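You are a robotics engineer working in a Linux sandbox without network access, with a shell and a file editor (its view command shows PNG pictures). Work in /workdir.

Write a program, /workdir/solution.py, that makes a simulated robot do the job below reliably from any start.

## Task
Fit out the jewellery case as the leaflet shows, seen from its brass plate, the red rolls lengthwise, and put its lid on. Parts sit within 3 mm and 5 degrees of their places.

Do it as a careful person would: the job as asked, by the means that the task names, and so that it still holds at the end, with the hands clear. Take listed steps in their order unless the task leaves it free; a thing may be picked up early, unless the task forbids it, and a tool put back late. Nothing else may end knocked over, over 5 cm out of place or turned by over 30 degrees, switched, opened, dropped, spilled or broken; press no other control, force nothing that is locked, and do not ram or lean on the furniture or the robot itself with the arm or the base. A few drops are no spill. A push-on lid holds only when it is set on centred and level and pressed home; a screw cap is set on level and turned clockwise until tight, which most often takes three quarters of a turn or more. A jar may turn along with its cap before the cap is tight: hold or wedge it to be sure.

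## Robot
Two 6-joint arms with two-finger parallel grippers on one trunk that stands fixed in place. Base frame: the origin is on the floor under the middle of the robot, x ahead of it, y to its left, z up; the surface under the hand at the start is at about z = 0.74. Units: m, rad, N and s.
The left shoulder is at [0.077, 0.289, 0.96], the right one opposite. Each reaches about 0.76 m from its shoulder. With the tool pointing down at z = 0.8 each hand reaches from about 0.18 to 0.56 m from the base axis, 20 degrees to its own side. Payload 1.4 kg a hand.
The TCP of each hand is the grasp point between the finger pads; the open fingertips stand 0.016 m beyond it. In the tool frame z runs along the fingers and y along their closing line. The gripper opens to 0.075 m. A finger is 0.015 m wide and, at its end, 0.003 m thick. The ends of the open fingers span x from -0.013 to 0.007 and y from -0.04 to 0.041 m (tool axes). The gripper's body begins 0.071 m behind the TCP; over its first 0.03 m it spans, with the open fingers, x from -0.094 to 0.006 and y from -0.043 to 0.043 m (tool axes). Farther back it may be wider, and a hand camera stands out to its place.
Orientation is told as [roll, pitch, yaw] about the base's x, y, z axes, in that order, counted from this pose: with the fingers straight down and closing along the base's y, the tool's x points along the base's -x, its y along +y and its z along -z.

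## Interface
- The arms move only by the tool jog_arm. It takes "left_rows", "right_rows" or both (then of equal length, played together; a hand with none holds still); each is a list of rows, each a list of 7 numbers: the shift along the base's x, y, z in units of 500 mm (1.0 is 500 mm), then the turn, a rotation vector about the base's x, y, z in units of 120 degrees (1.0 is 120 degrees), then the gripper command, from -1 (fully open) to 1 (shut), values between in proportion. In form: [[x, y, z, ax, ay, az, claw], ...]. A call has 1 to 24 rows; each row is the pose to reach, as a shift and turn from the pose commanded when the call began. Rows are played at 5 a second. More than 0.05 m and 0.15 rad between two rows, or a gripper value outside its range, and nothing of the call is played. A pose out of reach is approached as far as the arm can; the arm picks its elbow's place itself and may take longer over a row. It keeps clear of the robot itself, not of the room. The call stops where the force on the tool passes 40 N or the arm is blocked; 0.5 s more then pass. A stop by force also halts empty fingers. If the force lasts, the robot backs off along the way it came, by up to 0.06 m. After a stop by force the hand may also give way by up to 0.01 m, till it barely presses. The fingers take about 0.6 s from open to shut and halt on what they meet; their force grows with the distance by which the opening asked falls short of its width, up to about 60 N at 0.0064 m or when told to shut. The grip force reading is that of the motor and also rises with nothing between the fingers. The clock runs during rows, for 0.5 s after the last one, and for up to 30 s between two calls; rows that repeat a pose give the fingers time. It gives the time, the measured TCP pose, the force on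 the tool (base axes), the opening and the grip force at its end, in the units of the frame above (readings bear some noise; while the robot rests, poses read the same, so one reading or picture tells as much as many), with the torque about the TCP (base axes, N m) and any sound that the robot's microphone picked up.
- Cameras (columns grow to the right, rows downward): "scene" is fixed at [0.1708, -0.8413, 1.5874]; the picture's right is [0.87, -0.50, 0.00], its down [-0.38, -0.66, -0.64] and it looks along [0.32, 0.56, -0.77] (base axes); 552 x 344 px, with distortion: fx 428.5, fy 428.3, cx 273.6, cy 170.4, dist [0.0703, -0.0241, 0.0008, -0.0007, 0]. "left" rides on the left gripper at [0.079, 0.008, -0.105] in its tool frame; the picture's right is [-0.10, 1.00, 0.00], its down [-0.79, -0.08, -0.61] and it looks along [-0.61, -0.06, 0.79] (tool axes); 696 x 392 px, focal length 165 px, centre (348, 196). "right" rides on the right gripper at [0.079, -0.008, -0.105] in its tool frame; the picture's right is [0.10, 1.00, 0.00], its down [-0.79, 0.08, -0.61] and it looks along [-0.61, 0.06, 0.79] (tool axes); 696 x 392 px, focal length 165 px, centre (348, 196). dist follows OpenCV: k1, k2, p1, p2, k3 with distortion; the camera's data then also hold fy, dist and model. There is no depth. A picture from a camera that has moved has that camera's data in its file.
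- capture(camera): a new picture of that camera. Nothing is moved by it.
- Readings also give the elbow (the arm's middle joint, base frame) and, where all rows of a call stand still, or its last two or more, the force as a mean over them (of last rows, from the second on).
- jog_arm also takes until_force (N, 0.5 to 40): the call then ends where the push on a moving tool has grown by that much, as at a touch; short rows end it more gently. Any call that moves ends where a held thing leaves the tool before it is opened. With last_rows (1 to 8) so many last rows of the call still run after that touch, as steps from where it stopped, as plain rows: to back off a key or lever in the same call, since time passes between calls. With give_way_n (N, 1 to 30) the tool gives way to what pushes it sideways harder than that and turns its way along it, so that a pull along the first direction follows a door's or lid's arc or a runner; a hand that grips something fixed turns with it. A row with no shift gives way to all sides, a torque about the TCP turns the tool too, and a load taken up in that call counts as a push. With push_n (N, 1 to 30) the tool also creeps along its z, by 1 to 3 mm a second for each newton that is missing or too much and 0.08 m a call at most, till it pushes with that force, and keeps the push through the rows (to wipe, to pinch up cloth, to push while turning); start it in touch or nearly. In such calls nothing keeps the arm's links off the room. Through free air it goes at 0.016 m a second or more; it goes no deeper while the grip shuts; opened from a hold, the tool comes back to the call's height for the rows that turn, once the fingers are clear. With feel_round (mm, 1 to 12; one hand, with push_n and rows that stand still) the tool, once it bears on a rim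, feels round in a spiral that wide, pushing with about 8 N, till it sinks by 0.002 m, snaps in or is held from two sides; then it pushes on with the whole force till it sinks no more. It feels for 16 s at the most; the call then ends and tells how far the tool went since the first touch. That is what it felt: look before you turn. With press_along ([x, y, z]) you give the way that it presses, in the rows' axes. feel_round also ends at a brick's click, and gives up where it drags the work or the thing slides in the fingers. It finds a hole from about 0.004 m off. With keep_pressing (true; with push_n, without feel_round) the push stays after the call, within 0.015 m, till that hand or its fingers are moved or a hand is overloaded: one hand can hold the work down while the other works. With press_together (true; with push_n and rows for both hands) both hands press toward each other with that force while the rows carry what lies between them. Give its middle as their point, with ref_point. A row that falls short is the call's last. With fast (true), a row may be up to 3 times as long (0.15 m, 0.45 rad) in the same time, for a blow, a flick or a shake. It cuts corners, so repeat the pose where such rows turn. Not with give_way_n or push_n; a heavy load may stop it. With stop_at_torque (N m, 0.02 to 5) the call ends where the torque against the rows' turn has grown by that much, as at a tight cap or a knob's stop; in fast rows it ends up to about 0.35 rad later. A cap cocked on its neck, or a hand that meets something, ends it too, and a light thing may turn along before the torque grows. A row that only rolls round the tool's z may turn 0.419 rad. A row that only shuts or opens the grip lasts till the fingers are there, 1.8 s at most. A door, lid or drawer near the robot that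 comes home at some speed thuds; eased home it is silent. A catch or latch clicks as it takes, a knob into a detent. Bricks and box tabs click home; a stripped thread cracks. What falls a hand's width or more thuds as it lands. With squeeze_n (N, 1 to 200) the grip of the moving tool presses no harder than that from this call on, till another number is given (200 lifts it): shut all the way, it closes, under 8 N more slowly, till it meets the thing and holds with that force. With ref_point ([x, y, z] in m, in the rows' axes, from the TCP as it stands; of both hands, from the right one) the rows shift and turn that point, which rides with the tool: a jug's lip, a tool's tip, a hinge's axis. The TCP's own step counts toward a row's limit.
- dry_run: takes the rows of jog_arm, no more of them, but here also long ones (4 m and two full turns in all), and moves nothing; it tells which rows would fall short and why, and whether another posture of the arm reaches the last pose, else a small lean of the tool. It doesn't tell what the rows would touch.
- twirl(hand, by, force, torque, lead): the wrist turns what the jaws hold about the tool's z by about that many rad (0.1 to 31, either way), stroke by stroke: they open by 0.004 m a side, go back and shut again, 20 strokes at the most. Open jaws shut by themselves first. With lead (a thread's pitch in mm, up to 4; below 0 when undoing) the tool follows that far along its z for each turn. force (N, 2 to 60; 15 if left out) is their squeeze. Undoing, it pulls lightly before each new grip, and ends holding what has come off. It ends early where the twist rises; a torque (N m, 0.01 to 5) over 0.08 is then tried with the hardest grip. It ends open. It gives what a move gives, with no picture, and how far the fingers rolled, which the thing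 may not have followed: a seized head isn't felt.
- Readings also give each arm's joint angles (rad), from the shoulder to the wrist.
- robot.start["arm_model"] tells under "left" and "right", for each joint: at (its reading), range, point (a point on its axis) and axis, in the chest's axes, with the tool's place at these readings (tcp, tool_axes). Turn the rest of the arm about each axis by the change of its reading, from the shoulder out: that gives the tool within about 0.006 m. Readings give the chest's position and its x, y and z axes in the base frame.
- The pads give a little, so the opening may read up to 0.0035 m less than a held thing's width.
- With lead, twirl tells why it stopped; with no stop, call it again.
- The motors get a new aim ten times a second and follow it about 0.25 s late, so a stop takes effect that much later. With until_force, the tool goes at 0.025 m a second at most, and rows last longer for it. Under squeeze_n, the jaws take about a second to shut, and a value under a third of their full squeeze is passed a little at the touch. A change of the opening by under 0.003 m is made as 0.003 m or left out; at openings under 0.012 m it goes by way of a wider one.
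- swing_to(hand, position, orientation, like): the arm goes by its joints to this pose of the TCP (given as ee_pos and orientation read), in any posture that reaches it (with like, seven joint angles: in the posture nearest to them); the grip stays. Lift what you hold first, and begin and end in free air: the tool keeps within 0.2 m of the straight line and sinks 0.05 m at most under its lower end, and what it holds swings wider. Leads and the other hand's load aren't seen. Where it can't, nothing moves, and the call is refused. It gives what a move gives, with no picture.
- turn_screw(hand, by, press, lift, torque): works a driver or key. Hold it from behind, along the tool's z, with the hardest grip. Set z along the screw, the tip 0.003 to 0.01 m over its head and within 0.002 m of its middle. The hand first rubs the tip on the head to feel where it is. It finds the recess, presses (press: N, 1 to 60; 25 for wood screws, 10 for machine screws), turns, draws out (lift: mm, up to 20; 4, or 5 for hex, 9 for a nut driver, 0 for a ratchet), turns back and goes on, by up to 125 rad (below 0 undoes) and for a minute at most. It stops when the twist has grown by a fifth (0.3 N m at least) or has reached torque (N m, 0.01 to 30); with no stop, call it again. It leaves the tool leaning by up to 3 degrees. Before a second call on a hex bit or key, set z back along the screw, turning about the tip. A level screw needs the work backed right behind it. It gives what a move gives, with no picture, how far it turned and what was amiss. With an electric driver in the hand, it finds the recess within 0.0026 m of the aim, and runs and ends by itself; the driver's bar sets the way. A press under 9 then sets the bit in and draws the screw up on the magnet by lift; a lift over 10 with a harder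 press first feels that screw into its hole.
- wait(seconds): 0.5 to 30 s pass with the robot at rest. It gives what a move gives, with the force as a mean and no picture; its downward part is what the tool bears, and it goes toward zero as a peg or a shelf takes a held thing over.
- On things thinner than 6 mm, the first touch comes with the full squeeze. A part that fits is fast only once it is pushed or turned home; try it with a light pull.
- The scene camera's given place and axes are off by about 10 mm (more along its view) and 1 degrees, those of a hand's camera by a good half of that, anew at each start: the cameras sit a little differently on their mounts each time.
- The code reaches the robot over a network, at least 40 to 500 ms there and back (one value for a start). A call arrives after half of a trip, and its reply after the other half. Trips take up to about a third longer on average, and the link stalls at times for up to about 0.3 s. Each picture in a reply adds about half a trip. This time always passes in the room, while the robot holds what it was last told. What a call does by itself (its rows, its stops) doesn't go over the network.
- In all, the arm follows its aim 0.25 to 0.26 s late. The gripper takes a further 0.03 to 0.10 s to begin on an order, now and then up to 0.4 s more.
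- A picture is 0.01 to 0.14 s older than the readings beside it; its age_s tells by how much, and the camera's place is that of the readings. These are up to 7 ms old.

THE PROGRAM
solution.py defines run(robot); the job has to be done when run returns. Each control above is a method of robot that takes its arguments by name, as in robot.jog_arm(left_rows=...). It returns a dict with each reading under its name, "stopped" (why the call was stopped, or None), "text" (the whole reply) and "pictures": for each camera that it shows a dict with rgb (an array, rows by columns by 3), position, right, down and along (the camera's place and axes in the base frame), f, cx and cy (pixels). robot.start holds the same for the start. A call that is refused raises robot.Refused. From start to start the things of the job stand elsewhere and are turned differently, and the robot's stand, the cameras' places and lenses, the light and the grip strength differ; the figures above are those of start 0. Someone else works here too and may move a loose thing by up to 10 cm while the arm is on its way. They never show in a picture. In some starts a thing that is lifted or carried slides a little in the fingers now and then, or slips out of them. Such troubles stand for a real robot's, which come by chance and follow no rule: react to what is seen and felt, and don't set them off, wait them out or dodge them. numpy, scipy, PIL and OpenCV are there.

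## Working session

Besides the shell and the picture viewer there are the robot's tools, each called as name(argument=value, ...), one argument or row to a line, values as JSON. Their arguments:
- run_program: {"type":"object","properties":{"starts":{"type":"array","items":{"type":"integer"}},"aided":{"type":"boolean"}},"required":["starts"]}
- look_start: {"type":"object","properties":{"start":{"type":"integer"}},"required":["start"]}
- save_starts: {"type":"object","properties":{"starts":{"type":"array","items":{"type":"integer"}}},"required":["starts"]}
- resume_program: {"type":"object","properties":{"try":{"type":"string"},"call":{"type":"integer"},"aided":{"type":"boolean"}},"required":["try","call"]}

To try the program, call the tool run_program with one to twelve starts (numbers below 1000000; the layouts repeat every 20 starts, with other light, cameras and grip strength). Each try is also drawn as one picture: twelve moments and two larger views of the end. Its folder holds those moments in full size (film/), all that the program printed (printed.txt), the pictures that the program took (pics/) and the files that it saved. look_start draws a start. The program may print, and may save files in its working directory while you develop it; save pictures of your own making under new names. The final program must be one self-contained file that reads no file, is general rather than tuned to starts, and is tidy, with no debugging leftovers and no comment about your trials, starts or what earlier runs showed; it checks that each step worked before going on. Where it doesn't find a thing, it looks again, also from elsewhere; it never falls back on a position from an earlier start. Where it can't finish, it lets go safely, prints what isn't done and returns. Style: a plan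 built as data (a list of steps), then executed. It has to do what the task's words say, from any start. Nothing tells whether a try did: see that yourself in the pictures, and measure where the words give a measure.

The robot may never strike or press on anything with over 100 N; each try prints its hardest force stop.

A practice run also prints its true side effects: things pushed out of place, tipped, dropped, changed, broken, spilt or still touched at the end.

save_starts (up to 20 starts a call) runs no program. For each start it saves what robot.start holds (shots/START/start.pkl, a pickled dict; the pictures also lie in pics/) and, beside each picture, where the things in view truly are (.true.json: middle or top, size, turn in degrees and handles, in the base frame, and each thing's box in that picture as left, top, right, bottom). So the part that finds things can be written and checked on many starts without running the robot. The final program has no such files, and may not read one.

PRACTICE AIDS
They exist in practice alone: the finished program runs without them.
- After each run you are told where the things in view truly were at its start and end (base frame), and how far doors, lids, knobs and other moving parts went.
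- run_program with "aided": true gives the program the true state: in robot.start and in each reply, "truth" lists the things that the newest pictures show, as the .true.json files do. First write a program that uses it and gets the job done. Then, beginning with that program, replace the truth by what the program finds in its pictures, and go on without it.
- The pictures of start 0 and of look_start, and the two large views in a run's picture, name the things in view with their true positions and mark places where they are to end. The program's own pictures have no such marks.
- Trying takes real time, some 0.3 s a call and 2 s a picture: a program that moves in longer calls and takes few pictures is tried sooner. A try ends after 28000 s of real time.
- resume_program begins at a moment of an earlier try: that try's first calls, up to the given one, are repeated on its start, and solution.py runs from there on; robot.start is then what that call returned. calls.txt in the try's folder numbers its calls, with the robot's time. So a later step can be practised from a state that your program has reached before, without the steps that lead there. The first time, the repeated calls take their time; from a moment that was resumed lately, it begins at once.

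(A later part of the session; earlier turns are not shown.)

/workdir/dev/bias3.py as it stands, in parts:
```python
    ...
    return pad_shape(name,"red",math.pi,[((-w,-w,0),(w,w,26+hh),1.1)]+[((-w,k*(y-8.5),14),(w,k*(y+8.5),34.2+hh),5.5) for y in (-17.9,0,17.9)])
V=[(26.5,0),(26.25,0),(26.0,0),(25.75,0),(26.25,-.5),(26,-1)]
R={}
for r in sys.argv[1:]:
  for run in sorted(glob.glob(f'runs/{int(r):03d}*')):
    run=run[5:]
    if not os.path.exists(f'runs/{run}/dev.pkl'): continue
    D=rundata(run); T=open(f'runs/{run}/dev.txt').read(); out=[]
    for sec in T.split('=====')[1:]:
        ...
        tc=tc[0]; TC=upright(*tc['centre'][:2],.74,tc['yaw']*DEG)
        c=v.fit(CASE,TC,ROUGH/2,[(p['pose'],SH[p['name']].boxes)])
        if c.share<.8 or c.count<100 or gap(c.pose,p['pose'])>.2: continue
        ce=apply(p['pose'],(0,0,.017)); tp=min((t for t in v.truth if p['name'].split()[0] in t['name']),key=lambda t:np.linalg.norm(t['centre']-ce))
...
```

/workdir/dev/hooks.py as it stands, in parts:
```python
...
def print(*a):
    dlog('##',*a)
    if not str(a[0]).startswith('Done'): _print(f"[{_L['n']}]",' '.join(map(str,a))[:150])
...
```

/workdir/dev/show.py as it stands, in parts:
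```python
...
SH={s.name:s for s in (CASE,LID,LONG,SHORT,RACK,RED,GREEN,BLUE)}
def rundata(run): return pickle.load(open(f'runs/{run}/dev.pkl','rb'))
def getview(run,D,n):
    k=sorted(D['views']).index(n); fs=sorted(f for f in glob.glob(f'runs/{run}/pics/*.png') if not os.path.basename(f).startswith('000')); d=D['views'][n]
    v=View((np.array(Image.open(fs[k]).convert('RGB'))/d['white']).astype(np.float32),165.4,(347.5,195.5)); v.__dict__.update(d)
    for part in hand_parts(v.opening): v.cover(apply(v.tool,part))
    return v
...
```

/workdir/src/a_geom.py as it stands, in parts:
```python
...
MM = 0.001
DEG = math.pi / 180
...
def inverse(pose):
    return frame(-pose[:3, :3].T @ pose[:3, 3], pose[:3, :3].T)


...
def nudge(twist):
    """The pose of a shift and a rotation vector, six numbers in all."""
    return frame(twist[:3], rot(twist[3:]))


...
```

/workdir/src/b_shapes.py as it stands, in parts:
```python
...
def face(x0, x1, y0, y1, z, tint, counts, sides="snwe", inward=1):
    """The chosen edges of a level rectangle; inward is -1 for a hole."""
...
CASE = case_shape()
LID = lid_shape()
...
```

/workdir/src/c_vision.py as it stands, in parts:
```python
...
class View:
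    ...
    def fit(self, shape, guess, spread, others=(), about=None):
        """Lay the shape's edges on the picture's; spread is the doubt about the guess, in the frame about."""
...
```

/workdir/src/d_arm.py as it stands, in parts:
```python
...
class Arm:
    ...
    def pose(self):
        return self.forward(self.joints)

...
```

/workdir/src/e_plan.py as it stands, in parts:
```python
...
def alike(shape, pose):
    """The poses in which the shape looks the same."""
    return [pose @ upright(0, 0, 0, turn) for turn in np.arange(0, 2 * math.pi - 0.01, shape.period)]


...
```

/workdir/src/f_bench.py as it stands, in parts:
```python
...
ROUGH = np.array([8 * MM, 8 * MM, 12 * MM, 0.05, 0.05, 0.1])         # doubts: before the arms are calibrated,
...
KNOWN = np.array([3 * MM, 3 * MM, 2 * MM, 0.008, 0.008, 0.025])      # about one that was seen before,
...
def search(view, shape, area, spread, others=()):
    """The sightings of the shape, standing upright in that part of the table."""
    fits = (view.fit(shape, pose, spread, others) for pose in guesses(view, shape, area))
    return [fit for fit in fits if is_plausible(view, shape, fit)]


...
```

```bash
cd /workdir; python - <<'E'
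s=open('dev/bias3.py').read()
s=s.replace("c=v.fit(CASE,TC,ROUGH/2,[(p['pose'],SH[p['name']].boxes)])","c0=max([f for f in D['fits'] if f['n']<=n and f['name']=='case' and f['share']>.7],key=lambda f:(f['n'],f['share'])); c=v.fit(CASE,c0['pose'],KNOWN*1.5,c0['others']); TC=max(alike(CASE,TC),key=lambda q:q[:3,0]@c.pose[:3,0])")
s=s.replace("c.share<.8 or c.count<100","c.share<.75 or c.count<50").replace("V=[(26.5,0),(26.25,0),(26.0,0),(25.75,0),(26.25,-.5),(26,-1)]","V=[(26.5,0),(25.75,0),(25.75,-.5),(25.5,0)]")
open('dev/bias3.py','w').write(s)
E
time python dev/bias3.py 15 18
```

```text
('hand', 'blue pad', (25.5, 0)) 25 [-0.57  0.17 -0.04  0.9 ] [1.37 0.63 0.62 0.06]
('hand', 'blue pad', (25.75, -0.5)) 25 [ 0.05  0.21 -0.27  0.95] [1.44 0.63 0.62 0.05]
('hand', 'blue pad', (25.75, 0)) 25 [ 0.19  0.24 -0.78  0.93] [1.44 0.66 0.65 0.05]
('hand', 'blue pad', (26.5, 0)) 25 [ 2.41  0.26 -2.93  0.97] [1.75 0.79 0.92 0.05]
('hand', 'green cushion', (25.5, 0)) 14 [-0.41 -0.12  0.36  0.9 ] [0.93 0.58 0.91 0.04]
('hand', 'green cushion', (25.75, -0.5)) 15 [ 0.43 -0.19  0.    0.93] [0.72 0.58 0.89 0.04]
('hand', 'green cushion', (25.75, 0)) 15 [ 0.6  -0.15 -0.25  0.9 ] [0.76 0.54 0.93 0.05]
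('hand', 'green cushion', (26.5, 0)) 15 [ 3.32 -0.01 -2.11  0.93] [0.61 0.54 1.22 0.05]
('hand', 'red pad', (25.5, 0)) 28 [-0.79 -0.59  0.56  0.88] [0.69 0.88 0.85 0.07]
('hand', 'red pad', (25.75, -0.5)) 28 [-0.21 -0.55  0.24  0.91] [0.63 0.87 0.9  0.06]
('hand', 'red pad', (25.75, 0)) 28 [-0.01 -0.47 -0.16  0.89] [0.58 0.85 0.93 0.06]
('hand', 'red pad', (26.5, 0)) 28 [ 2.6  -0.09 -2.36  0.92] [0.6  0.79 1.27 0.06]
('table', 'blue pad', (25.5, 0)) 5 [0.19 1.76 0.13 1.  ] [1.18 0.91 1.26 0.01]
('table', 'blue pad', (25.75, -0.5)) 5 [ 0.64  1.83 -0.42  1.  ] [1.13 0.92 1.24 0.02]
('table', 'blue pad', (25.75, 0)) 5 [ 0.84  1.85 -0.96  1.  ] [1.13 0.91 1.29 0.01]
('table', 'blue pad', (26.5, 0)) 5 [ 2.78  2.14 -4.26  1.  ] [0.96 0.91 1.4  0.02]
('table', 'green cushion', (25.5, 0)) 2 [-1.18  0.78 -0.16  0.96] [1.45 0.39 0.15 0.01]
('table', 'green cushion', (25.75, -0.5)) 2 [-0.58  0.8  -0.61  0.96] [1.46 0.36 0.12 0.  ]
('table', 'green cushion', (25.75, 0)) 2 [-0.32  0.81 -1.23  0.96] [1.44 0.35 0.13 0.01]
('table', 'green cushion', (26.5, 0)) 2 [ 2.23  0.94 -4.39  0.96] [1.4  0.24 0.06 0.  ]
('table', 'red pad', (25.5, 0)) 6 [-1.77  0.42  0.3   0.98] [1.58 1.82 1.42 0.03]
('table', 'red pad', (25.75, -0.5)) 6 [-1.27  0.46 -0.2   0.98] [1.52 1.83 1.31 0.03]
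('table', 'red pad', (25.75, 0)) 6 [-1.11  0.45 -0.8   0.98] [1.59 1.82 1.4  0.03]
('table', 'red pad', (26.5, 0)) 6 [ 0.92  0.59 -4.7   0.98] [1.66 1.82 1.33 0.04]
real	0m9.529s
user	0m18.660s
sys	0m0.108s
```

```bash
cd /workdir; awk '/===== green/,/===== red/' runs/018_start23/dev.txt | cut -c1-170 | tail -n +131 | grep -v "shake_to\|relax\|fit green\|settle case\|fit\* .* case\|learnt" | head -90
```

```text
## Trying again: the green cushion did not go in
222 carry<set_down r off [-52.2 -164.7 30.1 | -0.1 1.1 96.8] h 30.1 30.0 F [ 0  0 -2] w 52.4
223 look check_hold<set_down TRUE centre [ -51.5 -165.2   35.7] yaw 6 tilt 1
224 set_down<put_aside r off [-47.8 -164.3 4.0 | -0.8 -0.3 97.1] h 4.5 3.6 F [ 0  0 -2] w 52.4
226 lower<set_down r off [-46.1 -162.6 -6.9 | -0.5 -0.4 97.3] h -6.6 -7.2 F [-2  0  2] w 52.4
229 grip<let_go r off [-45.4 -162.2 -5.8 | -0.7 -0.5 97.3] h -5.4 -6.3 F [ 1  0 -1] w 75.0
230 rise<let_go r tip [ 3.8 -5.2 89.2] F [-2  0  0] w 75.0
plan right cost 0.1 lean [  0. -10.] head 270 part [389.9 -309.5 740.0 | 0.0 0.0 89.8] spot False
231 approach<attempt r tip [ 3.2  2.  72.6] F [ 0 -1  0] w 75.0
232 look approach<attempt TRUE centre [ -45.7 -162.6   -6.3] yaw 8 tilt 0
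     fit* 232 green cushion 0.98/88 d [-1.1 -2.5 -7.5 | -0.1 -0.0 0.6]
     settle green cushion [392.4 -310.6 732.5 | -0.0 -0.1 90.4] None
233 take<attempt r tip [ 1.6 -0.9 45.2] F [-2  1 -1] w 75.0
235 take<attempt r tip [ 0.3 -1.  17.5] F [-1  1 -2] w 75.0
236 grip<take r tip [-0.1 -1.2 17.8] F [1 0 0] w 52.1
237 take<attempt r off [-38.8 -162.0 48.3 | -1.3 -0.9 98.0] h 49.1 47.5 F [1 0 0] w 52.1
238 look check_hold<take TRUE centre [ -41.9 -161.2   55.7] yaw 8 tilt 1
239 carry<hover r off [2.6 -4.2 64.8 | -7.5 -7.2 -0.2] h 58.0 71.6 F [ 0  0 -1] w 52.1
240 look look<hover TRUE centre [-0.2  2.5 68.7] yaw -1 tilt 10
241 line_up<insert r off [4.3 -3.8 44.3 | -7.9 -7.2 0.0] h 37.4 51.3 F [2 0 1] w 52.1
243 look look<line_up TRUE centre [ 1.4 -2.4 48.7] yaw 0 tilt 11
244 lower<lower_to r off [2.7 -0.5 25.0 | -7.2 -6.0 0.1] h 18.9 31.1 F [-2 -1  2] w 52.1
246 press<tip_in r off [-4.2 6.1 24.6 | -5.7 -4.5 -0.0] h 19.8 29.3 F [0 0 0] w 52.1
247 press<tip_in r off [-6.4 9.5 21.0 | -2.3 -2.8 -0.1] h 18.7 23.4 F [-4 -1  4] w 52.1
248 press<tip_in r off [-5.3 10.1 19.9 | -0.2 -0.9 0.3] h 19.4 20.4 F [-5 -3  6] w 52.1
249 press<tip_in r off [-4.5 9.7 19.6 | 1.9 0.9 0.2] h 20.9 18.3 F [-4 -1  7] w 52.1
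RESULT green False  h 20.9 18.3
251 rise<insert r off [-3.4 7.5 56.3 | 1.6 0.7 0.3] h 57.4 55.2 F [1 0 0] w 52.1
252 carry<hover r off [2.5 -3.0 58.3 | -6.7 -6.4 -0.3] h 52.3 64.3 F [2 0 0] w 52.1
253 look look<hover TRUE centre [-1.2  2.4 61.7] yaw -1 tilt 9
254 line_up<insert r off [2.1 -0.2 40.9 | -7.6 -7.1 -0.2] h 34.1 47.6 F [ 0 -1 -1] w 52.1
256 look look<line_up TRUE centre [ 2.5 -3.3 46.7] yaw -1 tilt 12
260 lower<lower_to r off [2.2 0.3 24.5 | -8.1 -6.8 -0.1] h 17.7 31.3 F [-3 -1  2] w 52.1
262 press<tip_in r off [-4.1 7.9 24.0 | -6.4 -5.4 -0.2] h 18.5 29.5 F [0 0 0] w 52.1
263 press<tip_in r off [-6.3 12.9 20.1 | -1.5 -2.8 -0.1] h 18.1 22.1 F [-4 -2  4] w 52.1
264 press<tip_in r off [-6.5 13.2 19.9 | 0.6 -0.9 0.1] h 19.7 20.0 F [-5 -1  5] w 52.1
265 press<tip_in r off [-5.3 13.1 19.6 | 2.8 1.1 0.3] h 21.4 17.8 F [-2 -1  8] w 52.1
RESULT green False  h 21.4 17.8
267 rise<insert r off [-5.5 11.0 58.3 | 2.4 0.9 0.1] h 59.9 56.8 F [1 0 0] w 52.1
## Trying again: the green cushion did not go in
268 carry<set_down r off [-167.2 51.2 30.6 | 1.1 0.8 6.8] h 31.5 29.8 F [ 0  0 -1] w 52.1
269 look check_hold<set_down TRUE centre [-168.4   53.2   34.7] yaw 7 tilt 0
270 set_down<put_aside r off [-164.3 48.9 6.0 | -0.2 0.4 7.3] h 6.1 5.9 F [ 2  1 -1] w 52.1
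272 lower<set_down r off [-164.1 46.1 -7.3 | -0.3 0.2 7.2] h -7.4 -7.3 F [-2  1  2] w 52.1
275 grip<let_go r off [-164.3 45.9 -6.9 | -0.4 0.2 7.2] h -7.0 -6.9 F [ 2  0 -1] w 75.0
276 rise<let_go r tip [-1.2 -1.4 79. ] F [-2  0 -1] w 75.0
plan right cost 0.3 lean [  0. -10.] head 180 part [390.6 -311.6 740.0 | 0.0 0.0 89.8] spot False
277 approach<attempt r tip [-0.3  6.1 71.4] F [ 1  0 -1] w 75.0
278 look approach<attempt TRUE centre [-163.7   46.6   -6.3] yaw 7 tilt 0
     fit* 278 green cushion 0.89/80 d [-3.1 1.3 -6.3 | 0.0 0.0 -0.1]
     settle green cushion [389.3 -314.6 733.7 | -0.0 0.0 89.7] None
279 take<attempt r tip [ 0.8  4.2 42.9] F [-1  0  0] w 75.0
281 take<attempt r tip [ 0.4  1.6 18.5] F [ 0  0 -1] w 75.0
282 take<attempt r tip [ 0.1  0.9 18.5] F [-2  0  0] w 75.0
283 grip<take r tip [ 0.8  0.7 18.6] F [0 1 0] w 52.1
284 take<attempt r off [-169.0 43.1 45.1 | -0.5 0.4 6.9] h 45.1 45.2 F [ 0 -1 -1] w 52.1
285 look check_hold<take TRUE centre [-164.4   43.5   50.7] yaw 7 tilt 1
286 carry<hover r off [-3.5 -3.0 64.2 | -7.0 7.4 -0.6] h 57.6 70.9 F [-1  0 -1] w 52.1
287 look look<hover TRUE centre [ 1.4  1.1 68.7] yaw 0 tilt 10
288 line_up<insert r off [-1.5 -0.3 42.8 | -7.1 7.7 -0.1] h 36.0 49.6 F [-1 -1  0] w 52.1
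290 look look<line_up TRUE centre [-2.2 -3.3 47.7] yaw 1 tilt 12
292 lower<lower_to r off [-0.4 -2.0 24.7 | -6.7 7.4 0.1] h 18.2 31.2 F [-2 -1  2] w 52.1
294 press<tip_in r off [7.2 5.1 25.0 | -5.0 5.8 -0.1] h 20.1 30.0 F [0 1 1] w 52.1
295 press<tip_in r off [12.6 6.2 20.1 | -2.8 1.7 0.1] h 18.0 22.2 F [-4 -2  4] w 52.1
296 press<tip_in r off [12.6 6.7 19.6 | -0.7 -0.3 0.2] h 19.5 19.8 F [-4 -1  5] w 52.1
297 press<tip_in r off [12.3 6.2 19.4 | 1.4 -2.3 0.4] h 21.1 17.8 F [-6 -2  7] w 52.1
RESULT green False  h 21.1 17.8
299 rise<insert r off [12.1 8.2 55.0 | 1.4 -2.3 0.1] h 56.7 53.3 F [0 0 0] w 52.1
300 carry<hover r off [-1.1 -0.1 58.4 | -6.1 6.5 -0.5] h 52.6 64.2 F [ 1  1 -2] w 52.1
301 look look<hover TRUE centre [ 5.1  3.5 62.7] yaw 0 tilt 8
302 line_up<insert r off [-5.5 -2.4 43.9 | -7.1 8.0 -0.3] h 37.0 50.9 F [0 1 1] w 52.1
304 look look<line_up TRUE centre [-4.1 -4.5 49.7] yaw 1 tilt 11
306 lower<lower_to r off [-1.1 -3.4 24.2 | -6.6 6.5 0.1] h 18.2 30.2 F [-1  0  1] w 52.1
308 press<tip_in r off [8.9 5.3 23.5 | -4.7 4.4 -0.2] h 19.3 27.6 F [2 1 0] w 52.1
309 press<tip_in r off [12.7 5.9 20.2 | -2.9 1.4 0.0] h 18.2 22.2 F [-5 -1  3] w 52.1
310 press<tip_in r off [12.7 5.9 19.7 | -0.6 -0.6 0.3] h 19.7 19.7 F [-5 -2  5] w 52.1
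311 press<tip_in r off [12.0 4.6 19.4 | 1.6 -2.6 0.2] h 21.4 17.5 F [-4 -2  6] w 52.1
RESULT green False  h 21.4 17.5
313 rise<insert r off [8.9 5.5 57.1 | 1.3 -2.1 -0.0] h 58.7 55.5 F [-2 -1  0] w 52.1
## Trying again: the green cushion did not go in
314 carry<set_down r off [51.1 166.1 32.6 | 1.0 -0.6 6.6] h 33.3 31.8 F [-1  0 -2] w 52.1
315 look check_hold<set_down TRUE centre [ 53.3 167.4  34.7] yaw 6 tilt 2
316 set_down<put_aside r off [45.3 164.5 7.9 | 0.7 0.7 7.1] h 7.9 7.8 F [1 0 0] w 52.1
318 lower<set_down r off [47.9 164.6 -8.6 | 0.3 -0.5 7.2] h -8.2 -8.9 F [-2  1  0] w 52.1
321 grip<let_go r off [47.0 165.2 -7.9 | 0.3 -0.4 7.2] h -7.6 -8.2 F [-1  1  0] w 75.0
322 rise<let_go r tip [-5.   0.5 78.5] F [1 0 0] w 75.0
plan right cost 0.3 lean [  0. -10.] head 90 part [389.1 -312.3 740.0 | 0.0 0.0 179.7] spot False
323 approach<attempt r tip [ 1.9  0.4 70.9] F [1 1 0] w 75.0
324 look approach<attempt TRUE centre [ 48.5 164.9  -6.3] yaw 7 tilt 0
     fit* 324 green cushion 0.87/78 d [-0.2 3.6 -6.6 | 0.1 -0.1 -0.4]
```

```bash
cd /workdir; awk '/===== green/,/===== red/' runs/018_start23/dev.txt | cut -c1-170 | grep -v "shake_to\|relax\|fit green\|settle case\|fit\* .* case\|learnt" | awk '/^330 /{p=1} p' | grep "^##\|RESULT\|TRUE\|settle\|grip<\|plan\|press" | head -70
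```

```text
330 look check_hold<take TRUE centre [ 44.5 164.5  51.7] yaw 7 tilt 2
332 look look<hover TRUE centre [ 3.2 -3.2 65.7] yaw -1 tilt 7
335 look look<line_up TRUE centre [-1.5  3.4 47.7] yaw -1 tilt 10
341 press<tip_in r off [4.4 -7.3 24.4 | 4.7 6.1 -0.1] h 19.4 29.4 F [2 1 0] w 52.1
342 press<tip_in r off [6.4 -11.6 20.9 | 1.6 3.0 0.3] h 18.7 23.0 F [-5 -2  3] w 52.1
343 press<tip_in r off [6.6 -11.5 20.2 | -0.2 0.8 0.5] h 19.9 20.5 F [-5 -2  5] w 52.1
RESULT green False  h 19.9 20.5
347 look look<hover TRUE centre [ 2.4 -4.3 63.7] yaw 0 tilt 7
350 look look<line_up TRUE centre [-3.7  5.2 49.7] yaw -1 tilt 10
355 press<tip_in r off [4.4 -7.0 24.4 | 4.6 5.0 -0.0] h 20.0 28.8 F [ 0  0 -1] w 52.1
356 press<tip_in r off [6.9 -11.6 20.4 | 1.8 2.8 0.1] h 18.3 22.6 F [-5  0  2] w 52.1
357 press<tip_in r off [7.0 -11.8 20.0 | -0.4 0.7 0.4] h 19.9 20.2 F [-6 -3  4] w 52.1
358 press<tip_in r off [6.2 -11.4 19.8 | -2.2 -1.2 0.5] h 21.4 18.2 F [-4 -2  7] w 52.1
RESULT green False  h 21.4 18.2
## Trying again: the green cushion did not go in
362 look check_hold<set_down TRUE centre [165.9 -48.4  36.7] yaw 6 tilt 1
368 grip<let_go r off [165.1 -45.0 -6.1 | -0.1 0.0 7.1] h -6.1 -6.2 F [0 0 0] w 75.0
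plan right cost 0.5 lean [ -0. -24.] head 90 part [391.4 -311.9 740.0 | -0.0 -0.0 -90.2] spot False
371 look approach<attempt TRUE centre [163.7 -46.6  -6.3] yaw 7 tilt 0
     settle green cushion [393.5 -312.0 733.9 | 0.4 0.3 -90.1] None
376 grip<take r tip [-0.3  2.8 20.3] F [1 0 1] w 52.1
378 look check_hold<take TRUE centre [163.3 -42.6  53.7] yaw 7 tilt 1
380 look look<hover TRUE centre [-0.5 -5.6 65.7] yaw 0 tilt 9
383 look look<line_up TRUE centre [-1.3  1.4 47.7] yaw -1 tilt 12
RESULT green False  h 21.7 34.8
390 look look<hover TRUE centre [ 2.2 -2.3 65.7] yaw -1 tilt 10
393 look look<line_up TRUE centre [-4.5  4.1 48.7] yaw -1 tilt 13
397 press<tip_in r off [-1.8 1.8 28.0 | 14.4 7.3 -0.6] h 18.1 37.9 F [0 0 1] w 52.1
398 press<tip_in r off [1.0 1.5 20.9 | 4.6 3.9 -0.3] h 17.0 24.9 F [-3  0  2] w 52.1
399 press<tip_in r off [-1.2 0.3 18.6 | 2.1 2.1 0.2] h 16.7 20.6 F [-2 -1  4] w 52.1
400 press<tip_in r off [-1.6 0.4 16.9 | 0.1 0.2 0.4] h 16.8 17.0 F [-4 -2  5] w 52.1
RESULT green True  h 16.8 17.0
402 grip<let_go r off [-1.7 0.9 18.2 | 0.2 0.2 0.3] h 18.0 18.4 F [ 1 -1 -1] w 66.0
404 look is_home<comes_home TRUE centre [ 1.1 -1.4 11.7] yaw 0 tilt 31
## Trying again: the green cushion is not seen at its place
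406 grip<let_go r tip [  2.2   4.4 101.2] F [2 1 0] w 75.0
409 look look_from<find_again TRUE centre [ 1.1 -1.4 11.7] yaw 0 tilt 31
411 look look_from<find_again TRUE centre [ 1.1 -1.4 11.7] yaw 0 tilt 31
413 look look_from<find_again TRUE centre [ 1.1 -1.4 11.7] yaw 0 tilt 31
     settle green cushion [448.1 -153.8 756.7 | -28.6 29.4 -95.3] None
plan right cost 8.9 lean [ -0. -39.] head 90 part [448.1 -153.8 756.7 | -28.6 29.4 -95.3] spot False
415 look approach<attempt TRUE centre [ 1.1 -1.4 11.7] yaw 0 tilt 31
     settle green cushion [450.3 -155.1 754.7 | -24.1 27.8 -94.5] None
419 grip<take r tip [-0.5  4.4 24.9] F [ 2  1 -1] w 62.0
## Trying again: the fingers shut to 62 mm on the green cushion
421 grip<let_go r tip [-1.2 16.7 33.3] F [1 0 0] w 75.0
424 look look_from<find_again TRUE centre [ 0.1 -1.5 11.7] yaw 0 tilt 32
426 look look_from<find_again TRUE centre [ 0.1 -1.5 11.7] yaw 0 tilt 32
428 look look_from<find_again TRUE centre [ 0.1 -1.5 11.7] yaw 0 tilt 32
     settle green cushion [449.9 -155.6 753.3 | -25.9 27.1 -95.3] None
plan right cost 12.8 lean [ -0. -24.] head 90 part [449.9 -155.6 753.3 | -25.9 27.1 -95.3] spot False
430 look approach<attempt TRUE centre [ 0.1 -1.5 11.7] yaw 0 tilt 32
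     settle green cushion [447.9 -154.3 754.6 | -23.1 26.4 -94.4] None
434 grip<take r tip [ 0.8  3.2 20.4] F [-2 -1 -1] w 62.3
## Trying again: the fingers shut to 62 mm on the green cushion
436 grip<let_go r tip [ 0.8 13.3 30.4] F [-2  0  0] w 75.0
439 look look_from<find_again TRUE centre [ 0.1 -1.5 11.7] yaw 0 tilt 32
441 look look_from<find_again TRUE centre [ 0.1 -1.5 11.7] yaw 0 tilt 32
443 look look_from<find_again TRUE centre [ 0.1 -1.5 11.7] yaw 0 tilt 32
     settle green cushion [448.4 -153.0 755.4 | -25.0 31.6 -91.9] None
plan right cost 10.4 lean [ -0. -39.] head 90 part [448.4 -153.0 755.4 | -25.0 31.6 -91.9] spot False
445 look approach<attempt TRUE centre [ 0.1 -1.5 11.7] yaw 0 tilt 32
     settle green cushion [450.0 -154.3 753.2 | -23.0 27.9 -94.7] None
449 grip<take r tip [ 0.2  4.2 20. ] F [ 0 -1  0] w 62.3
## Trying again: the fingers shut to 62 mm on the green cushion
451 grip<let_go r tip [-0.2 14.6 28.1] F [2 0 0] w 75.0
454 look look_from<find_again TRUE centre [ 0.1 -1.5 11.7] yaw 0 tilt 33
456 look look_from<find_again TRUE centre [ 0.1 -1.5 11.7] yaw 0 tilt 33
458 look look_from<find_again TRUE centre [ 0.1 -1.5 11.7] yaw 0 tilt 33
     settle green cushion [448.5 -156.6 755.1 | -28.5 27.7 -95.5] None
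```

```bash
cd /workdir; python dev/show.py 18_23 404 409 411 413 415 430
```

```text
(no output)
```

View /workdir/v/a.png

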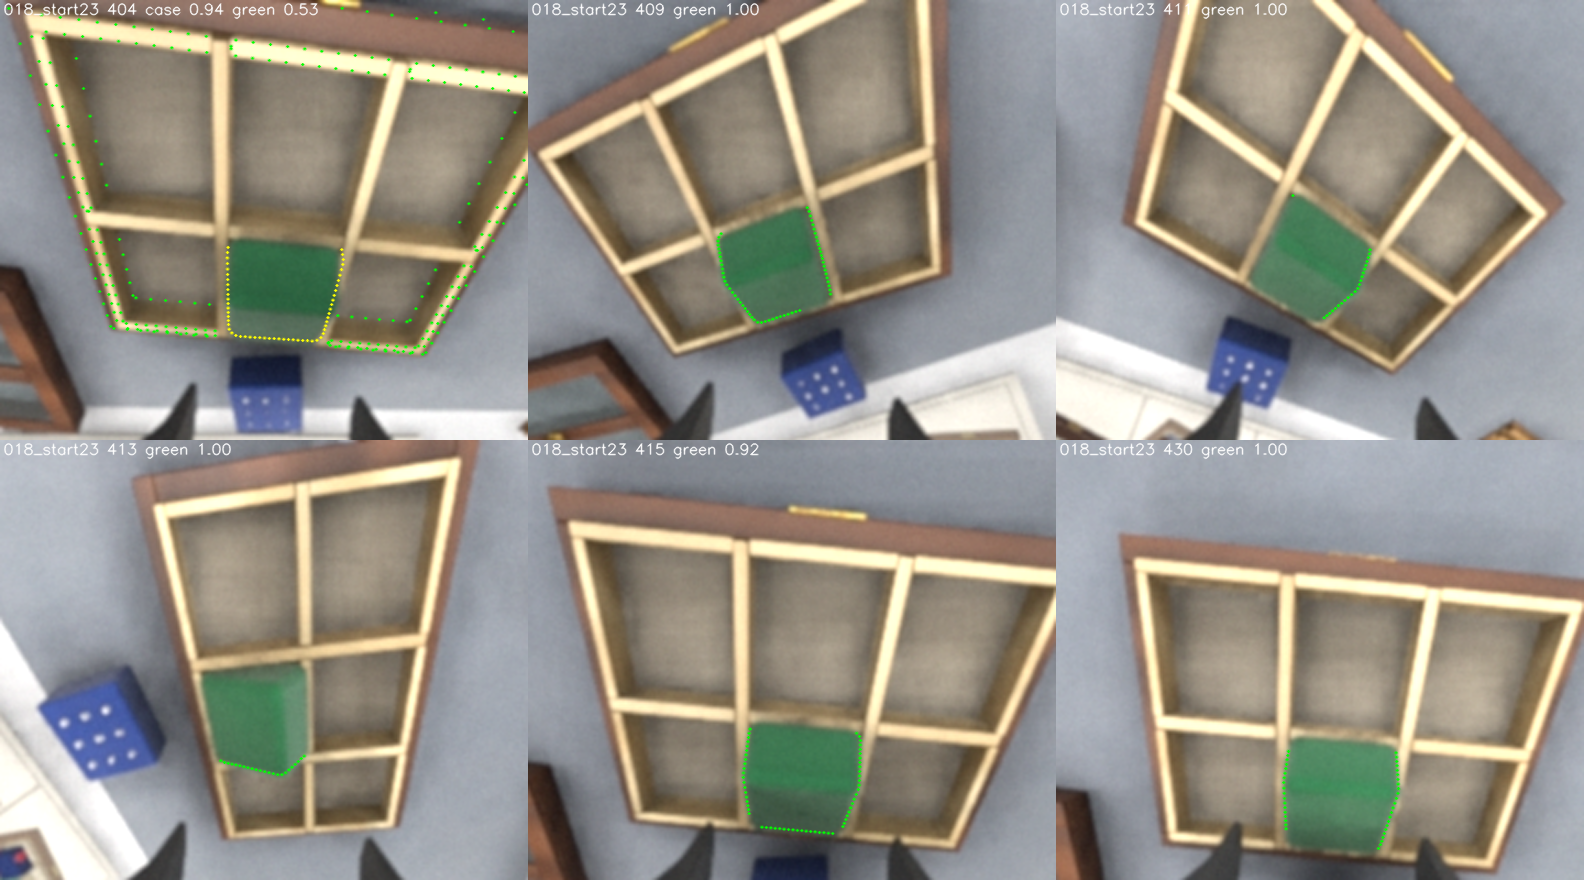

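```bash
cd /workdir; for s in 35 22; do awk '/===== lid/,0' runs/018_start$s/dev.txt | cut -c1-150 | grep -v "shake_to\|relax\|fit lid\|settle case\|learnt\|take<\|grip<take" | head -62; done
```

```text
===== lid cpu 68
plan right cost 0.6 lean [ -0. -17.] head 270 part [504.8 -418.7 743.3 | 0.1 -0.2 88.1] spot False
372 approach<attempt r tip [ 0.7  0.6 79.3] F [-3  0 -1] w 75.0
373 look approach<attempt TRUE centre [ -23.5 -220.1  -22.4] yaw 86 tilt 0
     fit* 373 lid 0.92/188 d [-2.8 0.5 -0.1 | 0.1 0.1 0.1]
     settle lid [504.2 -421.5 743.1 | 0.1 0.1 88.2] None
380 look check_hold<take TRUE centre [ -19.6 -220.3   31.6] yaw 86 tilt 1
381 carry<hover r off [6.5 -48.8 89.2 | -2.8 2.6 -0.4] h 81.3 97.1 F [-5 -2 -3] w 18.9
382 look look<hover TRUE centre [  6.3 -52.4  86.6] yaw -1 tilt 3
     fit* 382 case 0.74/31 d [0.6 0.8 -1.5 | -0.1 0.5 0.0]
383 line_up<insert r off [3.2 4.0 25.8 | -2.6 2.8 -0.2] h 17.9 33.8 F [ 0 -1 -2] w 18.9
385 look look<line_up TRUE centre [-2.  -0.9 22.6] yaw -1 tilt 4
387 lower<lower_to r off [3.5 2.3 10.8 | -3.2 1.8 0.1] h 3.9 17.7 F [-4  0 -1] w 18.9
389 press<tip_in r off [-1.3 0.5 12.2 | -3.4 2.8 0.3] h 3.3 21.1 F [ 1  0 -2] w 18.9
390 press<tip_in r off [-1.2 -1.5 5.9 | -2.1 1.2 0.4] h 1.2 10.6 F [-3 -2 -1] w 18.9
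391 press<tip_in r off [-1.2 -2.2 4.7 | -1.5 0.8 0.4] h 1.4 7.9 F [-10  -4   1] w 18.9
392 press<tip_in r off [-2.4 -1.6 4.6 | -0.4 0.4 0.4] h 3.4 5.8 F [-6 -2  0] w 18.9
393 press<tip_in r off [-1.9 -0.8 2.8 | -0.3 0.3 0.3] h 1.9 3.7 F [3 0 5] w 18.9
RESULT lid True  h 1.9 3.7
395 grip<let_go r off [-1.9 -0.3 3.3 | -0.2 0.3 0.2] h 2.5 4.1 F [2 1 0] w 44.9
396 rise<let_go r tip [-0.1 -0.2 91.2] F [1 0 0] w 44.9
397 look is_home<comes_home TRUE centre [-1.  -1.   0.6] yaw 0 tilt 0
## Not yet home: the lid stands 7 mm too high
RESULT out False [-1.7 -0.5 3.8 | -1.3 0.8 -0.1]
plan right cost 0.7 lean [ -0. -17.] head 270 part [525.5 -196.6 765.8 | -0.6 1.0 -179.0] spot False
398 approach<attempt r tip [ 5.3 -0.8 77.7] F [ 2  0 -1] w 74.9
399 look approach<attempt TRUE centre [-1.  -1.   0.6] yaw 0 tilt 0
     fit* 399 lid 0.79/161 d [-0.7 1.6 0.5 | -0.0 -0.0 0.0]
     settle lid [526.3 -198.2 766.2 | -0.7 1.1 -179.0] None
406 look check_hold<take TRUE centre [-1.  -1.  54.6] yaw 0 tilt 0
407 carry<hover r off [4.9 -52.4 81.6 | -2.8 2.1 0.6] h 74.5 88.6 F [ 0  1 -2] w 18.9
408 look look<hover TRUE centre [  7.1 -55.3  76.6] yaw 1 tilt 2
     fit* 408 case 0.67/34 d [2.4 0.2 0.7 | 0.2 0.4 -0.1]
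409 line_up<insert r off [6.5 5.7 21.9 | -2.6 2.1 -0.3] h 15.2 28.7 F [ 1  0 -2] w 18.9
411 look look<line_up TRUE centre [-0.9  2.  19.6] yaw 0 tilt 3
412 lower<lower_to r off [3.8 3.0 10.4 | -3.4 2.0 0.2] h 2.8 18.1 F [-2  0  1] w 18.9
414 press<tip_in r off [-0.5 -0.8 12.3 | -4.2 3.0 0.2] h 2.1 22.6 F [-4 -1 -2] w 18.9
415 press<tip_in r off [-0.9 -3.0 6.2 | -2.5 1.3 0.3] h 1.0 11.5 F [-6 -1 -2] w 18.9
416 press<tip_in r off [-1.5 -3.1 4.0 | -1.8 1.0 0.4] h 0.2 7.9 F [-5 -3  0] w 18.9
417 press<tip_in r off [-0.7 -2.1 3.1 | -0.7 0.1 0.3] h 2.1 4.2 F [-6 -3  0] w 18.9
418 press<tip_in r off [-0.4 -1.8 2.1 | -0.6 0.1 0.3] h 1.2 3.1 F [0 0 3] w 18.9
RESULT lid True  h 1.2 3.1
420 grip<let_go r off [-0.9 -0.1 2.8 | -0.6 0.1 0.1] h 1.8 3.8 F [2 1 0] w 44.9
421 rise<let_go r tip [ 2.3 -0.8 88.9] F [-4 -1 -2] w 44.9
422 look is_home<comes_home TRUE centre [-1.  -1.   0.6] yaw 0 tilt 0
## Not yet home: the lid stands 6 mm too high
RESULT out False [-0.6 -0.8 3.3 | -1.2 0.9 -0.0]
plan right cost 0.9 lean [ -0. -17.] head 270 part [527.0 -196.2 765.9 | -1.0 1.1 -179.0] spot False
423 approach<attempt r tip [ 4.5 -0.5 76.9] F [2 1 0] w 74.9
424 look approach<attempt TRUE centre [-1.  -1.   0.6] yaw 0 tilt 0
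     fit* 424 lid 0.74/152 d [-0.6 0.9 0.4 | -0.1 0.4 -0.2]
     settle lid [527.5 -197.1 766.3 | -0.4 1.3 -179.2] None
432 look check_hold<take TRUE centre [-0.  -1.  50.6] yaw 0 tilt 0
433 carry<hover r off [4.4 -52.6 81.4 | -2.9 2.0 0.8] h 74.4 88.3 F [ 2  0 -3] w 18.8
434 look look<hover TRUE centre [  4.1 -55.2  77.6] yaw 1 tilt 2
     fit* 434 case 0.68/34 d [1.4 -0.1 0.4 | 0.2 -0.1 0.0]
435 line_up<insert r off [7.0 4.7 21.6 | -2.6 2.0 -0.4] h 15.1 28.0 F [-2  0 -3] w 18.8
437 look look<line_up TRUE centre [ 1.1  2.  19.6] yaw 0 tilt 3
441 lower<lower_to r off [3.5 2.0 9.7 | -3.2 2.2 0.0] h 2.0 17.5 F [-2 -1  0] w 18.8
443 press<tip_in r off [-0.7 -1.7 11.6 | -3.9 3.1 0.3] h 1.6 21.7 F [ 1  0 -2] w 18.8
444 press<tip_in r off [-0.6 -3.9 4.6 | -2.6 1.4 0.4] h -0.9 10.2 F [-5 -1 -1] w 18.8
445 press<tip_in r off [-1.2 -4.0 3.1 | -1.8 0.6 0.4] h -0.2 6.4 F [-3 -3  1] w 18.8
===== lid cpu 69
plan right cost 1.5 lean [  0. -30.] head 270 part [582.7 -508.1 743.9 | 0.1 0.1 107.0] spot False
321 approach<attempt r tip [ 1.1 -1.9 86.1] F [-1  2  1] w 74.9
322 look approach<attempt TRUE centre [-344.4  -99.7  -22.4] yaw 24 tilt 0
     fit* 322 lid 0.83/179 d [-1.8 -0.0 -0.9 | -0.2 0.0 0.1]
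     settle lid [583.3 -509.8 743.0 | -0.1 -0.0 107.1] None
329 look check_hold<take TRUE centre [-343.3 -100.6   26.6] yaw 24 tilt 0
331 carry<hover r off [8.9 -51.1 86.3 | -2.9 1.7 -0.3] h 79.8 92.9 F [ 0  0 -2] w 18.6
332 look look<hover TRUE centre [  9.2 -50.3  83.6] yaw 0 tilt 3
     fit* 332 case 0.76/13 d [-0.7 -0.4 0.9 | 0.0 -0.0 -0.2]
333 look_from<find_again r off [16.0 7.9 92.0 | 17.5 -6.6 -27.3] h 117.6 66.4 F [-5 -1 -2] w 18.6
334 look look_from<find_again TRUE centre [10.9  1.3 87.6] yaw -27 tilt 19
335 look_from<find_again r off [5.3 20.0 85.4 | 17.8 4.5 23.1] h 105.7 65.1 F [-6 -2 -3] w 18.6
336 look look_from<find_again TRUE centre [ 7.3 14.  81.6] yaw 24 tilt 18
337 look_from<find_again r off [-5.5 13.4 89.5 | 17.5 14.7 73.9] h 112.9 66.1 F [-6 -2 -3] w 18.6
338 look look_from<find_again TRUE centre [ 2.5 12.4 84.6] yaw 75 tilt 21
     fit* 334 case 0.52/77 d [-0.5 0.6 0.3 | 0.2 -0.2 -0.2]
     fit* 336 case 0.41/60 d [0.4 0.2 0.6 | 0.2 0.6 0.2]
     fit* 338 case 0.61/91 d [-0.3 -0.7 -0.6 | 0.0 0.3 -0.1]
339 carry<hover r off [3.6 -0.2 43.1 | -3.3 1.8 -0.2] h 36.1 50.1 F [-1  0 -3] w 18.6
340 line_up<insert r off [-0.4 6.1 20.1 | -2.7 2.0 -0.2] h 13.4 26.9 F [ 1  0 -3] w 18.6
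342 look look<line_up TRUE centre [ 4.   0.5 19.6] yaw 1 tilt 6
345 lower<lower_to r off [1.5 4.4 9.7 | -4.0 1.8 0.2] h 1.7 17.6 F [-5 -2  2] w 18.6
347 press<tip_in r off [-1.3 -0.9 11.9 | -5.1 2.2 -0.2] h 1.9 21.9 F [-2  0 -2] w 18.6
348 press<tip_in r off [-2.5 -4.8 6.0 | -2.3 1.8 -0.4] h 0.0 12.0 F [-8 -1  0] w 18.6
349 press<tip_in r off [-2.5 -4.6 4.4 | -1.6 1.0 -0.4] h 0.6 8.1 F [-5  0  1] w 18.6
350 press<tip_in r off [-2.0 -4.2 4.2 | -0.6 0.8 -0.4] h 2.1 6.3 F [-8 -1  3] w 18.6
351 press<tip_in r off [-1.9 -3.5 3.2 | -0.6 0.7 -0.3] h 1.3 5.2 F [3 2 4] w 18.6
RESULT lid False  h 1.3 5.2
353 rise<insert r off [0.7 -6.5 37.6 | -1.0 0.6 -0.1] h 35.3 39.8 F [ 0  0 -2] w 18.6
354 carry<hover r off [13.8 -53.0 85.9 | -3.5 1.1 -0.2] h 79.8 92.0 F [-2  0 -2] w 18.6
355 look look<hover TRUE centre [ 14.1 -47.8  82.6] yaw 0 tilt 3
     fit* 355 case 0.82/14 d [-1.1 1.0 0.8 | -0.0 0.3 0.0]
356 look_from<find_again r off [15.6 7.6 88.1 | 16.4 -6.9 -27.3] h 113.6 62.7 F [-6 -2 -3] w 18.6
357 look look_from<find_again TRUE centre [10.5  5.1 83.6] yaw -28 tilt 18
358 look_from<find_again r off [7.0 18.7 82.8 | 16.7 3.3 23.3] h 103.2 62.4 F [-2  0 -4] w 18.6
359 look look_from<find_again TRUE centre [ 9.5 15.1 77.6] yaw 23 tilt 17
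360 look_from<find_again r off [-4.4 12.1 91.0 | 16.4 13.1 74.1] h 113.6 68.5 F [-2 -1 -3] w 18.6
361 look look_from<find_again TRUE centre [ 3.5 14.4 85.6] yaw 74 tilt 19
     fit* 357 case 0.48/51 d [-0.4 -2.6 0.2 | 0.1 -0.1 0.2]
     fit* 359 case 0.47/51 d [-0.1 -2.8 1.2 | -0.0 0.5 0.5]
     fit* 361 case 0.67/104 d [0.1 -3.1 1.2 | -0.2 0.3 0.2]
362 carry<hover r off [1.5 2.9 42.6 | -2.8 1.8 -0.6] h 36.1 49.1 F [-3  0 -3] w 18.6
363 line_up<insert r off [1.0 6.3 19.6 | -2.4 2.0 -0.4] h 13.1 26.1 F [ 1  0 -3] w 18.6
365 look look<line_up TRUE centre [ 3.8  2.4 18.6] yaw 0 tilt 7
367 lower<lower_to r off [2.4 4.3 9.2 | -5.1 1.8 0.2] h -0.0 18.4 F [-4 -2  2] w 18.6
369 press<tip_in r off [-1.0 -2.2 11.7 | -6.4 2.3 -0.2] h 0.0 23.4 F [-3 -1 -3] w 18.6
370 press<tip_in r off [-3.0 -11.4 5.7 | -3.3 1.7 -0.8] h -1.2 12.6 F [-6  0  0] w 18.6
371 press<tip_in r off [-3.4 -10.9 5.3 | -3.1 1.0 -0.8] h -0.2 10.8 F [ 4  2 -1] w 18.6
372 press<tip_in r off [-2.7 -10.4 3.7 | -1.6 0.4 -0.7] h 1.0 6.4 F [-5 -2  2] w 18.6
373 press<tip_in r off [-0.3 -8.9 4.2 | -2.0 0.2 -0.4] h 1.4 7.0 F [ 5  2 -2] w 18.6
RESULT lid False  h 1.4 7.0
375 rise<insert r off [-0.1 -14.3 39.7 | -2.7 0.0 -0.7] h 36.5 42.9 F [ 2  1 -1] w 18.6
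## Trying again: the lid did not go in
376 carry<set_down r off [-228.5 41.8 6.7 | 1.9 1.4 -82.7] h 3.7 9.8 F [ 2  0 -3] w 18.6
377 look check_hold<set_down TRUE centre [-228.5   47.5    4.6] yaw -82 tilt 4
378 set_down<put_aside r off [-229.0 39.6 -16.7 | 0.8 0.5 -83.0] h -17.9 -15.5 F [ 0  0 -2] w 18.6
380 lower<set_down r off [-229.3 35.3 -22.0 | 0.5 0.1 -83.2] h -22.4 -21.6 F [-6 -1  3] w 18.6
383 grip<let_go r off [-229.9 34.2 -20.8 | 0.4 0.0 -83.2] h -20.9 -20.7 F [0 0 0] w 54.7
384 rise<let_go r tip [ 4.9 -5.7 95.5] F [0 0 0] w 54.7
plan right cost 0.6 lean [ -0. -17.] head 270 part [470.8 -379.1 740.0 | 0.0 0.0 -0.0] spot False
385 approach<attempt r tip [-4.3 -2.2 76.4] F [ 2  0 -2] w 74.9
```

```bash
cd /workdir; for s in 39; do awk '/===== lid/,0' runs/018_start$s/dev.txt | cut -c1-150 | grep -v "shake_to\|relax\|fit lid\|learnt\|take<\|grip<take" | tail -22; done; tail -3 runs/018_start39/calls.txt | cut -c1-300; ls runs/018_start39; cat runs/018_start39/printed.txt; grep -h "fit\* .* case" <(for s in 20 22 26 28 32 33 35 37; do awk '/===== lid/,0' runs/018_start$s/dev.txt | grep -m1 "fit\* .* case"; done)
```

```text
===== lid cpu 35
plan right cost 0.5 lean [ -0. -17.] head 270 part [464.4 -463.8 744.6 | 0.3 -0.4 76.2] spot False
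279 approach<attempt r tip [-4.6 -0.7 81.1] F [-2  1 -2] w 75.0
280 look approach<attempt TRUE centre [244.7 211.3 -22.4] yaw 33 tilt 0
     fit* 280 lid 0.76/156 d [-5.8 -0.9 0.1 | -0.1 0.9 0.1]
     fit* 280 lid 0.80/165 d [0.2 -0.5 0.9 | -0.8 -0.2 0.1]
     settle lid [463.8 -469.5 744.7 | -0.4 0.9 76.2] None
287 look check_hold<take TRUE centre [242.4 213.3  33.6] yaw 33 tilt 0
288 carry<hover r off [17.6 -53.3 101.3 | -3.6 -0.6 -0.1] h 98.0 104.6 F [ 1  0 -1] w 18.7
289 look look<hover TRUE centre [ 17.3 -54.8  93.6] yaw 0 tilt 3
     fit* 289 case 0.96/24 d [-0.4 1.4 1.1 | 0.1 -0.1 0.1]
290 look_from<find_again r off [7.7 3.1 87.3 | 6.5 -0.6 13.9] h 97.3 77.2 F [-3 -1 -3] w 18.7
289 637.9 s capture
290 641.5 s jog_arm
291 641.6 s capture
calls.txt
dev.txt
film
film.png
pics
printed.txt
solution.py
[53] Not yet home: the long divider stands 16 mm too high
[112] Not yet home: the short divider stands 17 mm too high
     fit* 421 case 1.00/10 d [-0.6 -0.7 0.6 | 0.0 -0.0 0.0]
     fit* 332 case 0.76/13 d [-0.7 -0.4 0.9 | 0.0 -0.0 -0.2]
     fit* 325 case 0.90/55 d [0.5 -1.0 -0.2 | -0.1 0.3 0.2]
     fit* 356 case 0.89/50 d [-0.9 1.8 -1.5 | 0.1 0.5 0.2]
     fit* 279 case 0.93/129 d [-0.6 3.1 -0.5 | -0.0 0.2 -0.1]
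     fit* 288 case 0.90/18 d [0.9 -0.8 0.4 | -0.0 -0.0 -0.2]
     fit* 382 case 0.74/31 d [0.6 0.8 -1.5 | -0.1 0.5 0.0]
     fit* 300 case 0.00/0 d [0.0 0.0 0.0 | 0.0 0.0 0.0]
```

```bash
cd /workdir; cat > dev/lidfit.py <<'E'
from show import *
import re
np.set_printoptions(suppress=True,precision=2,linewidth=200)
def lid(p):
    ox,oy,top,wx,wy,bar,wt,bx,by,bz=p
    edges=[face(-ox,ox,-oy,oy,top,"walnut",(30,20)),face(-bx,bx,-by,by,bz,"dark",(14,10)),face(-wx,wx,bar,wy,wt,"walnut",(20,7),inward=-1),face(-wx,wx,-wy,-bar,wt,"walnut",(20,7),inward=-1)]
    return replace(LID,edges=np.vstack(edges))
p0=np.array([99,69.5,23,83.5,54.1,8.8,23,99,69.5,0.])
rows=[];Z=[]
for r in sys.argv[1:]:
  for run in sorted(glob.glob(f'runs/{int(r):03d}*')):
    run=run[5:]
    if not os.path.exists(f'runs/{run}/dev.pkl'): continue
    D=rundata(run); T=open(f'runs/{run}/dev.txt').read()
    g=lambda nm: nudge(np.array([float(x) for x in re.findall(r'-?\d+\.\d',re.search(r'\n%s \[.*'%nm,T).group(0))])*[MM,MM,MM,DEG,DEG,DEG])
    C,L=g('case'),g('lid'); o=[]
    for n in sorted(D['views'])[6:40]:
        v=getview(run,D,n)
        if v.side!='right': continue
        l=v.fit(LID,L,ROUGH/2)
        if l.share<.75 or l.count<150: continue
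        c=v.fit(CASE,C,ROUGH/2)
        d=np.linalg.norm((v.camera-L)[:3,3])
        if c.share<.8 or c.count<200: continue
        z=(inverse(c.pose)@l.pose)[2,3]*1e3; Z.append((d*1e3,z,l.pose[2,3]*1e3-740,c.pose[2,3]*1e3-740,l.share)); 
Z=np.array(Z)
for a in range(150,500,50):
    s=Z[(Z[:,0]>a)&(Z[:,0]<a+50)]
    if len(s): print(a,len(s),np.median(s,0),s.std(0))
E
time python dev/lidfit.py 15 18; python dev/show.py big 18_35 373 397 18_22 322 18_26 325
```

```text
200 3 [240.48   3.55   3.03  -0.23   0.9 ] [3.32 0.18 0.24 0.41 0.03]
250 8 [273.25   3.41   2.78   0.12   0.9 ] [12.19  0.79  0.47  0.49  0.03]
300 14 [324.19   4.07   2.84  -0.28   0.92] [14.18  0.71  0.68  0.56  0.03]
350 21 [368.64   3.75   2.85  -0.27   0.94] [12.57  0.88  0.74  0.87  0.03]
400 33 [423.2    3.77   3.13  -1.83   0.95] [15.43  1.27  1.06  1.31  0.07]
450 15 [482.21   4.94   2.43  -1.24   0.95] [14.81  1.51  0.82  1.01  0.05]
real	0m16.923s
user	0m29.853s
sys	0m0.637s
```

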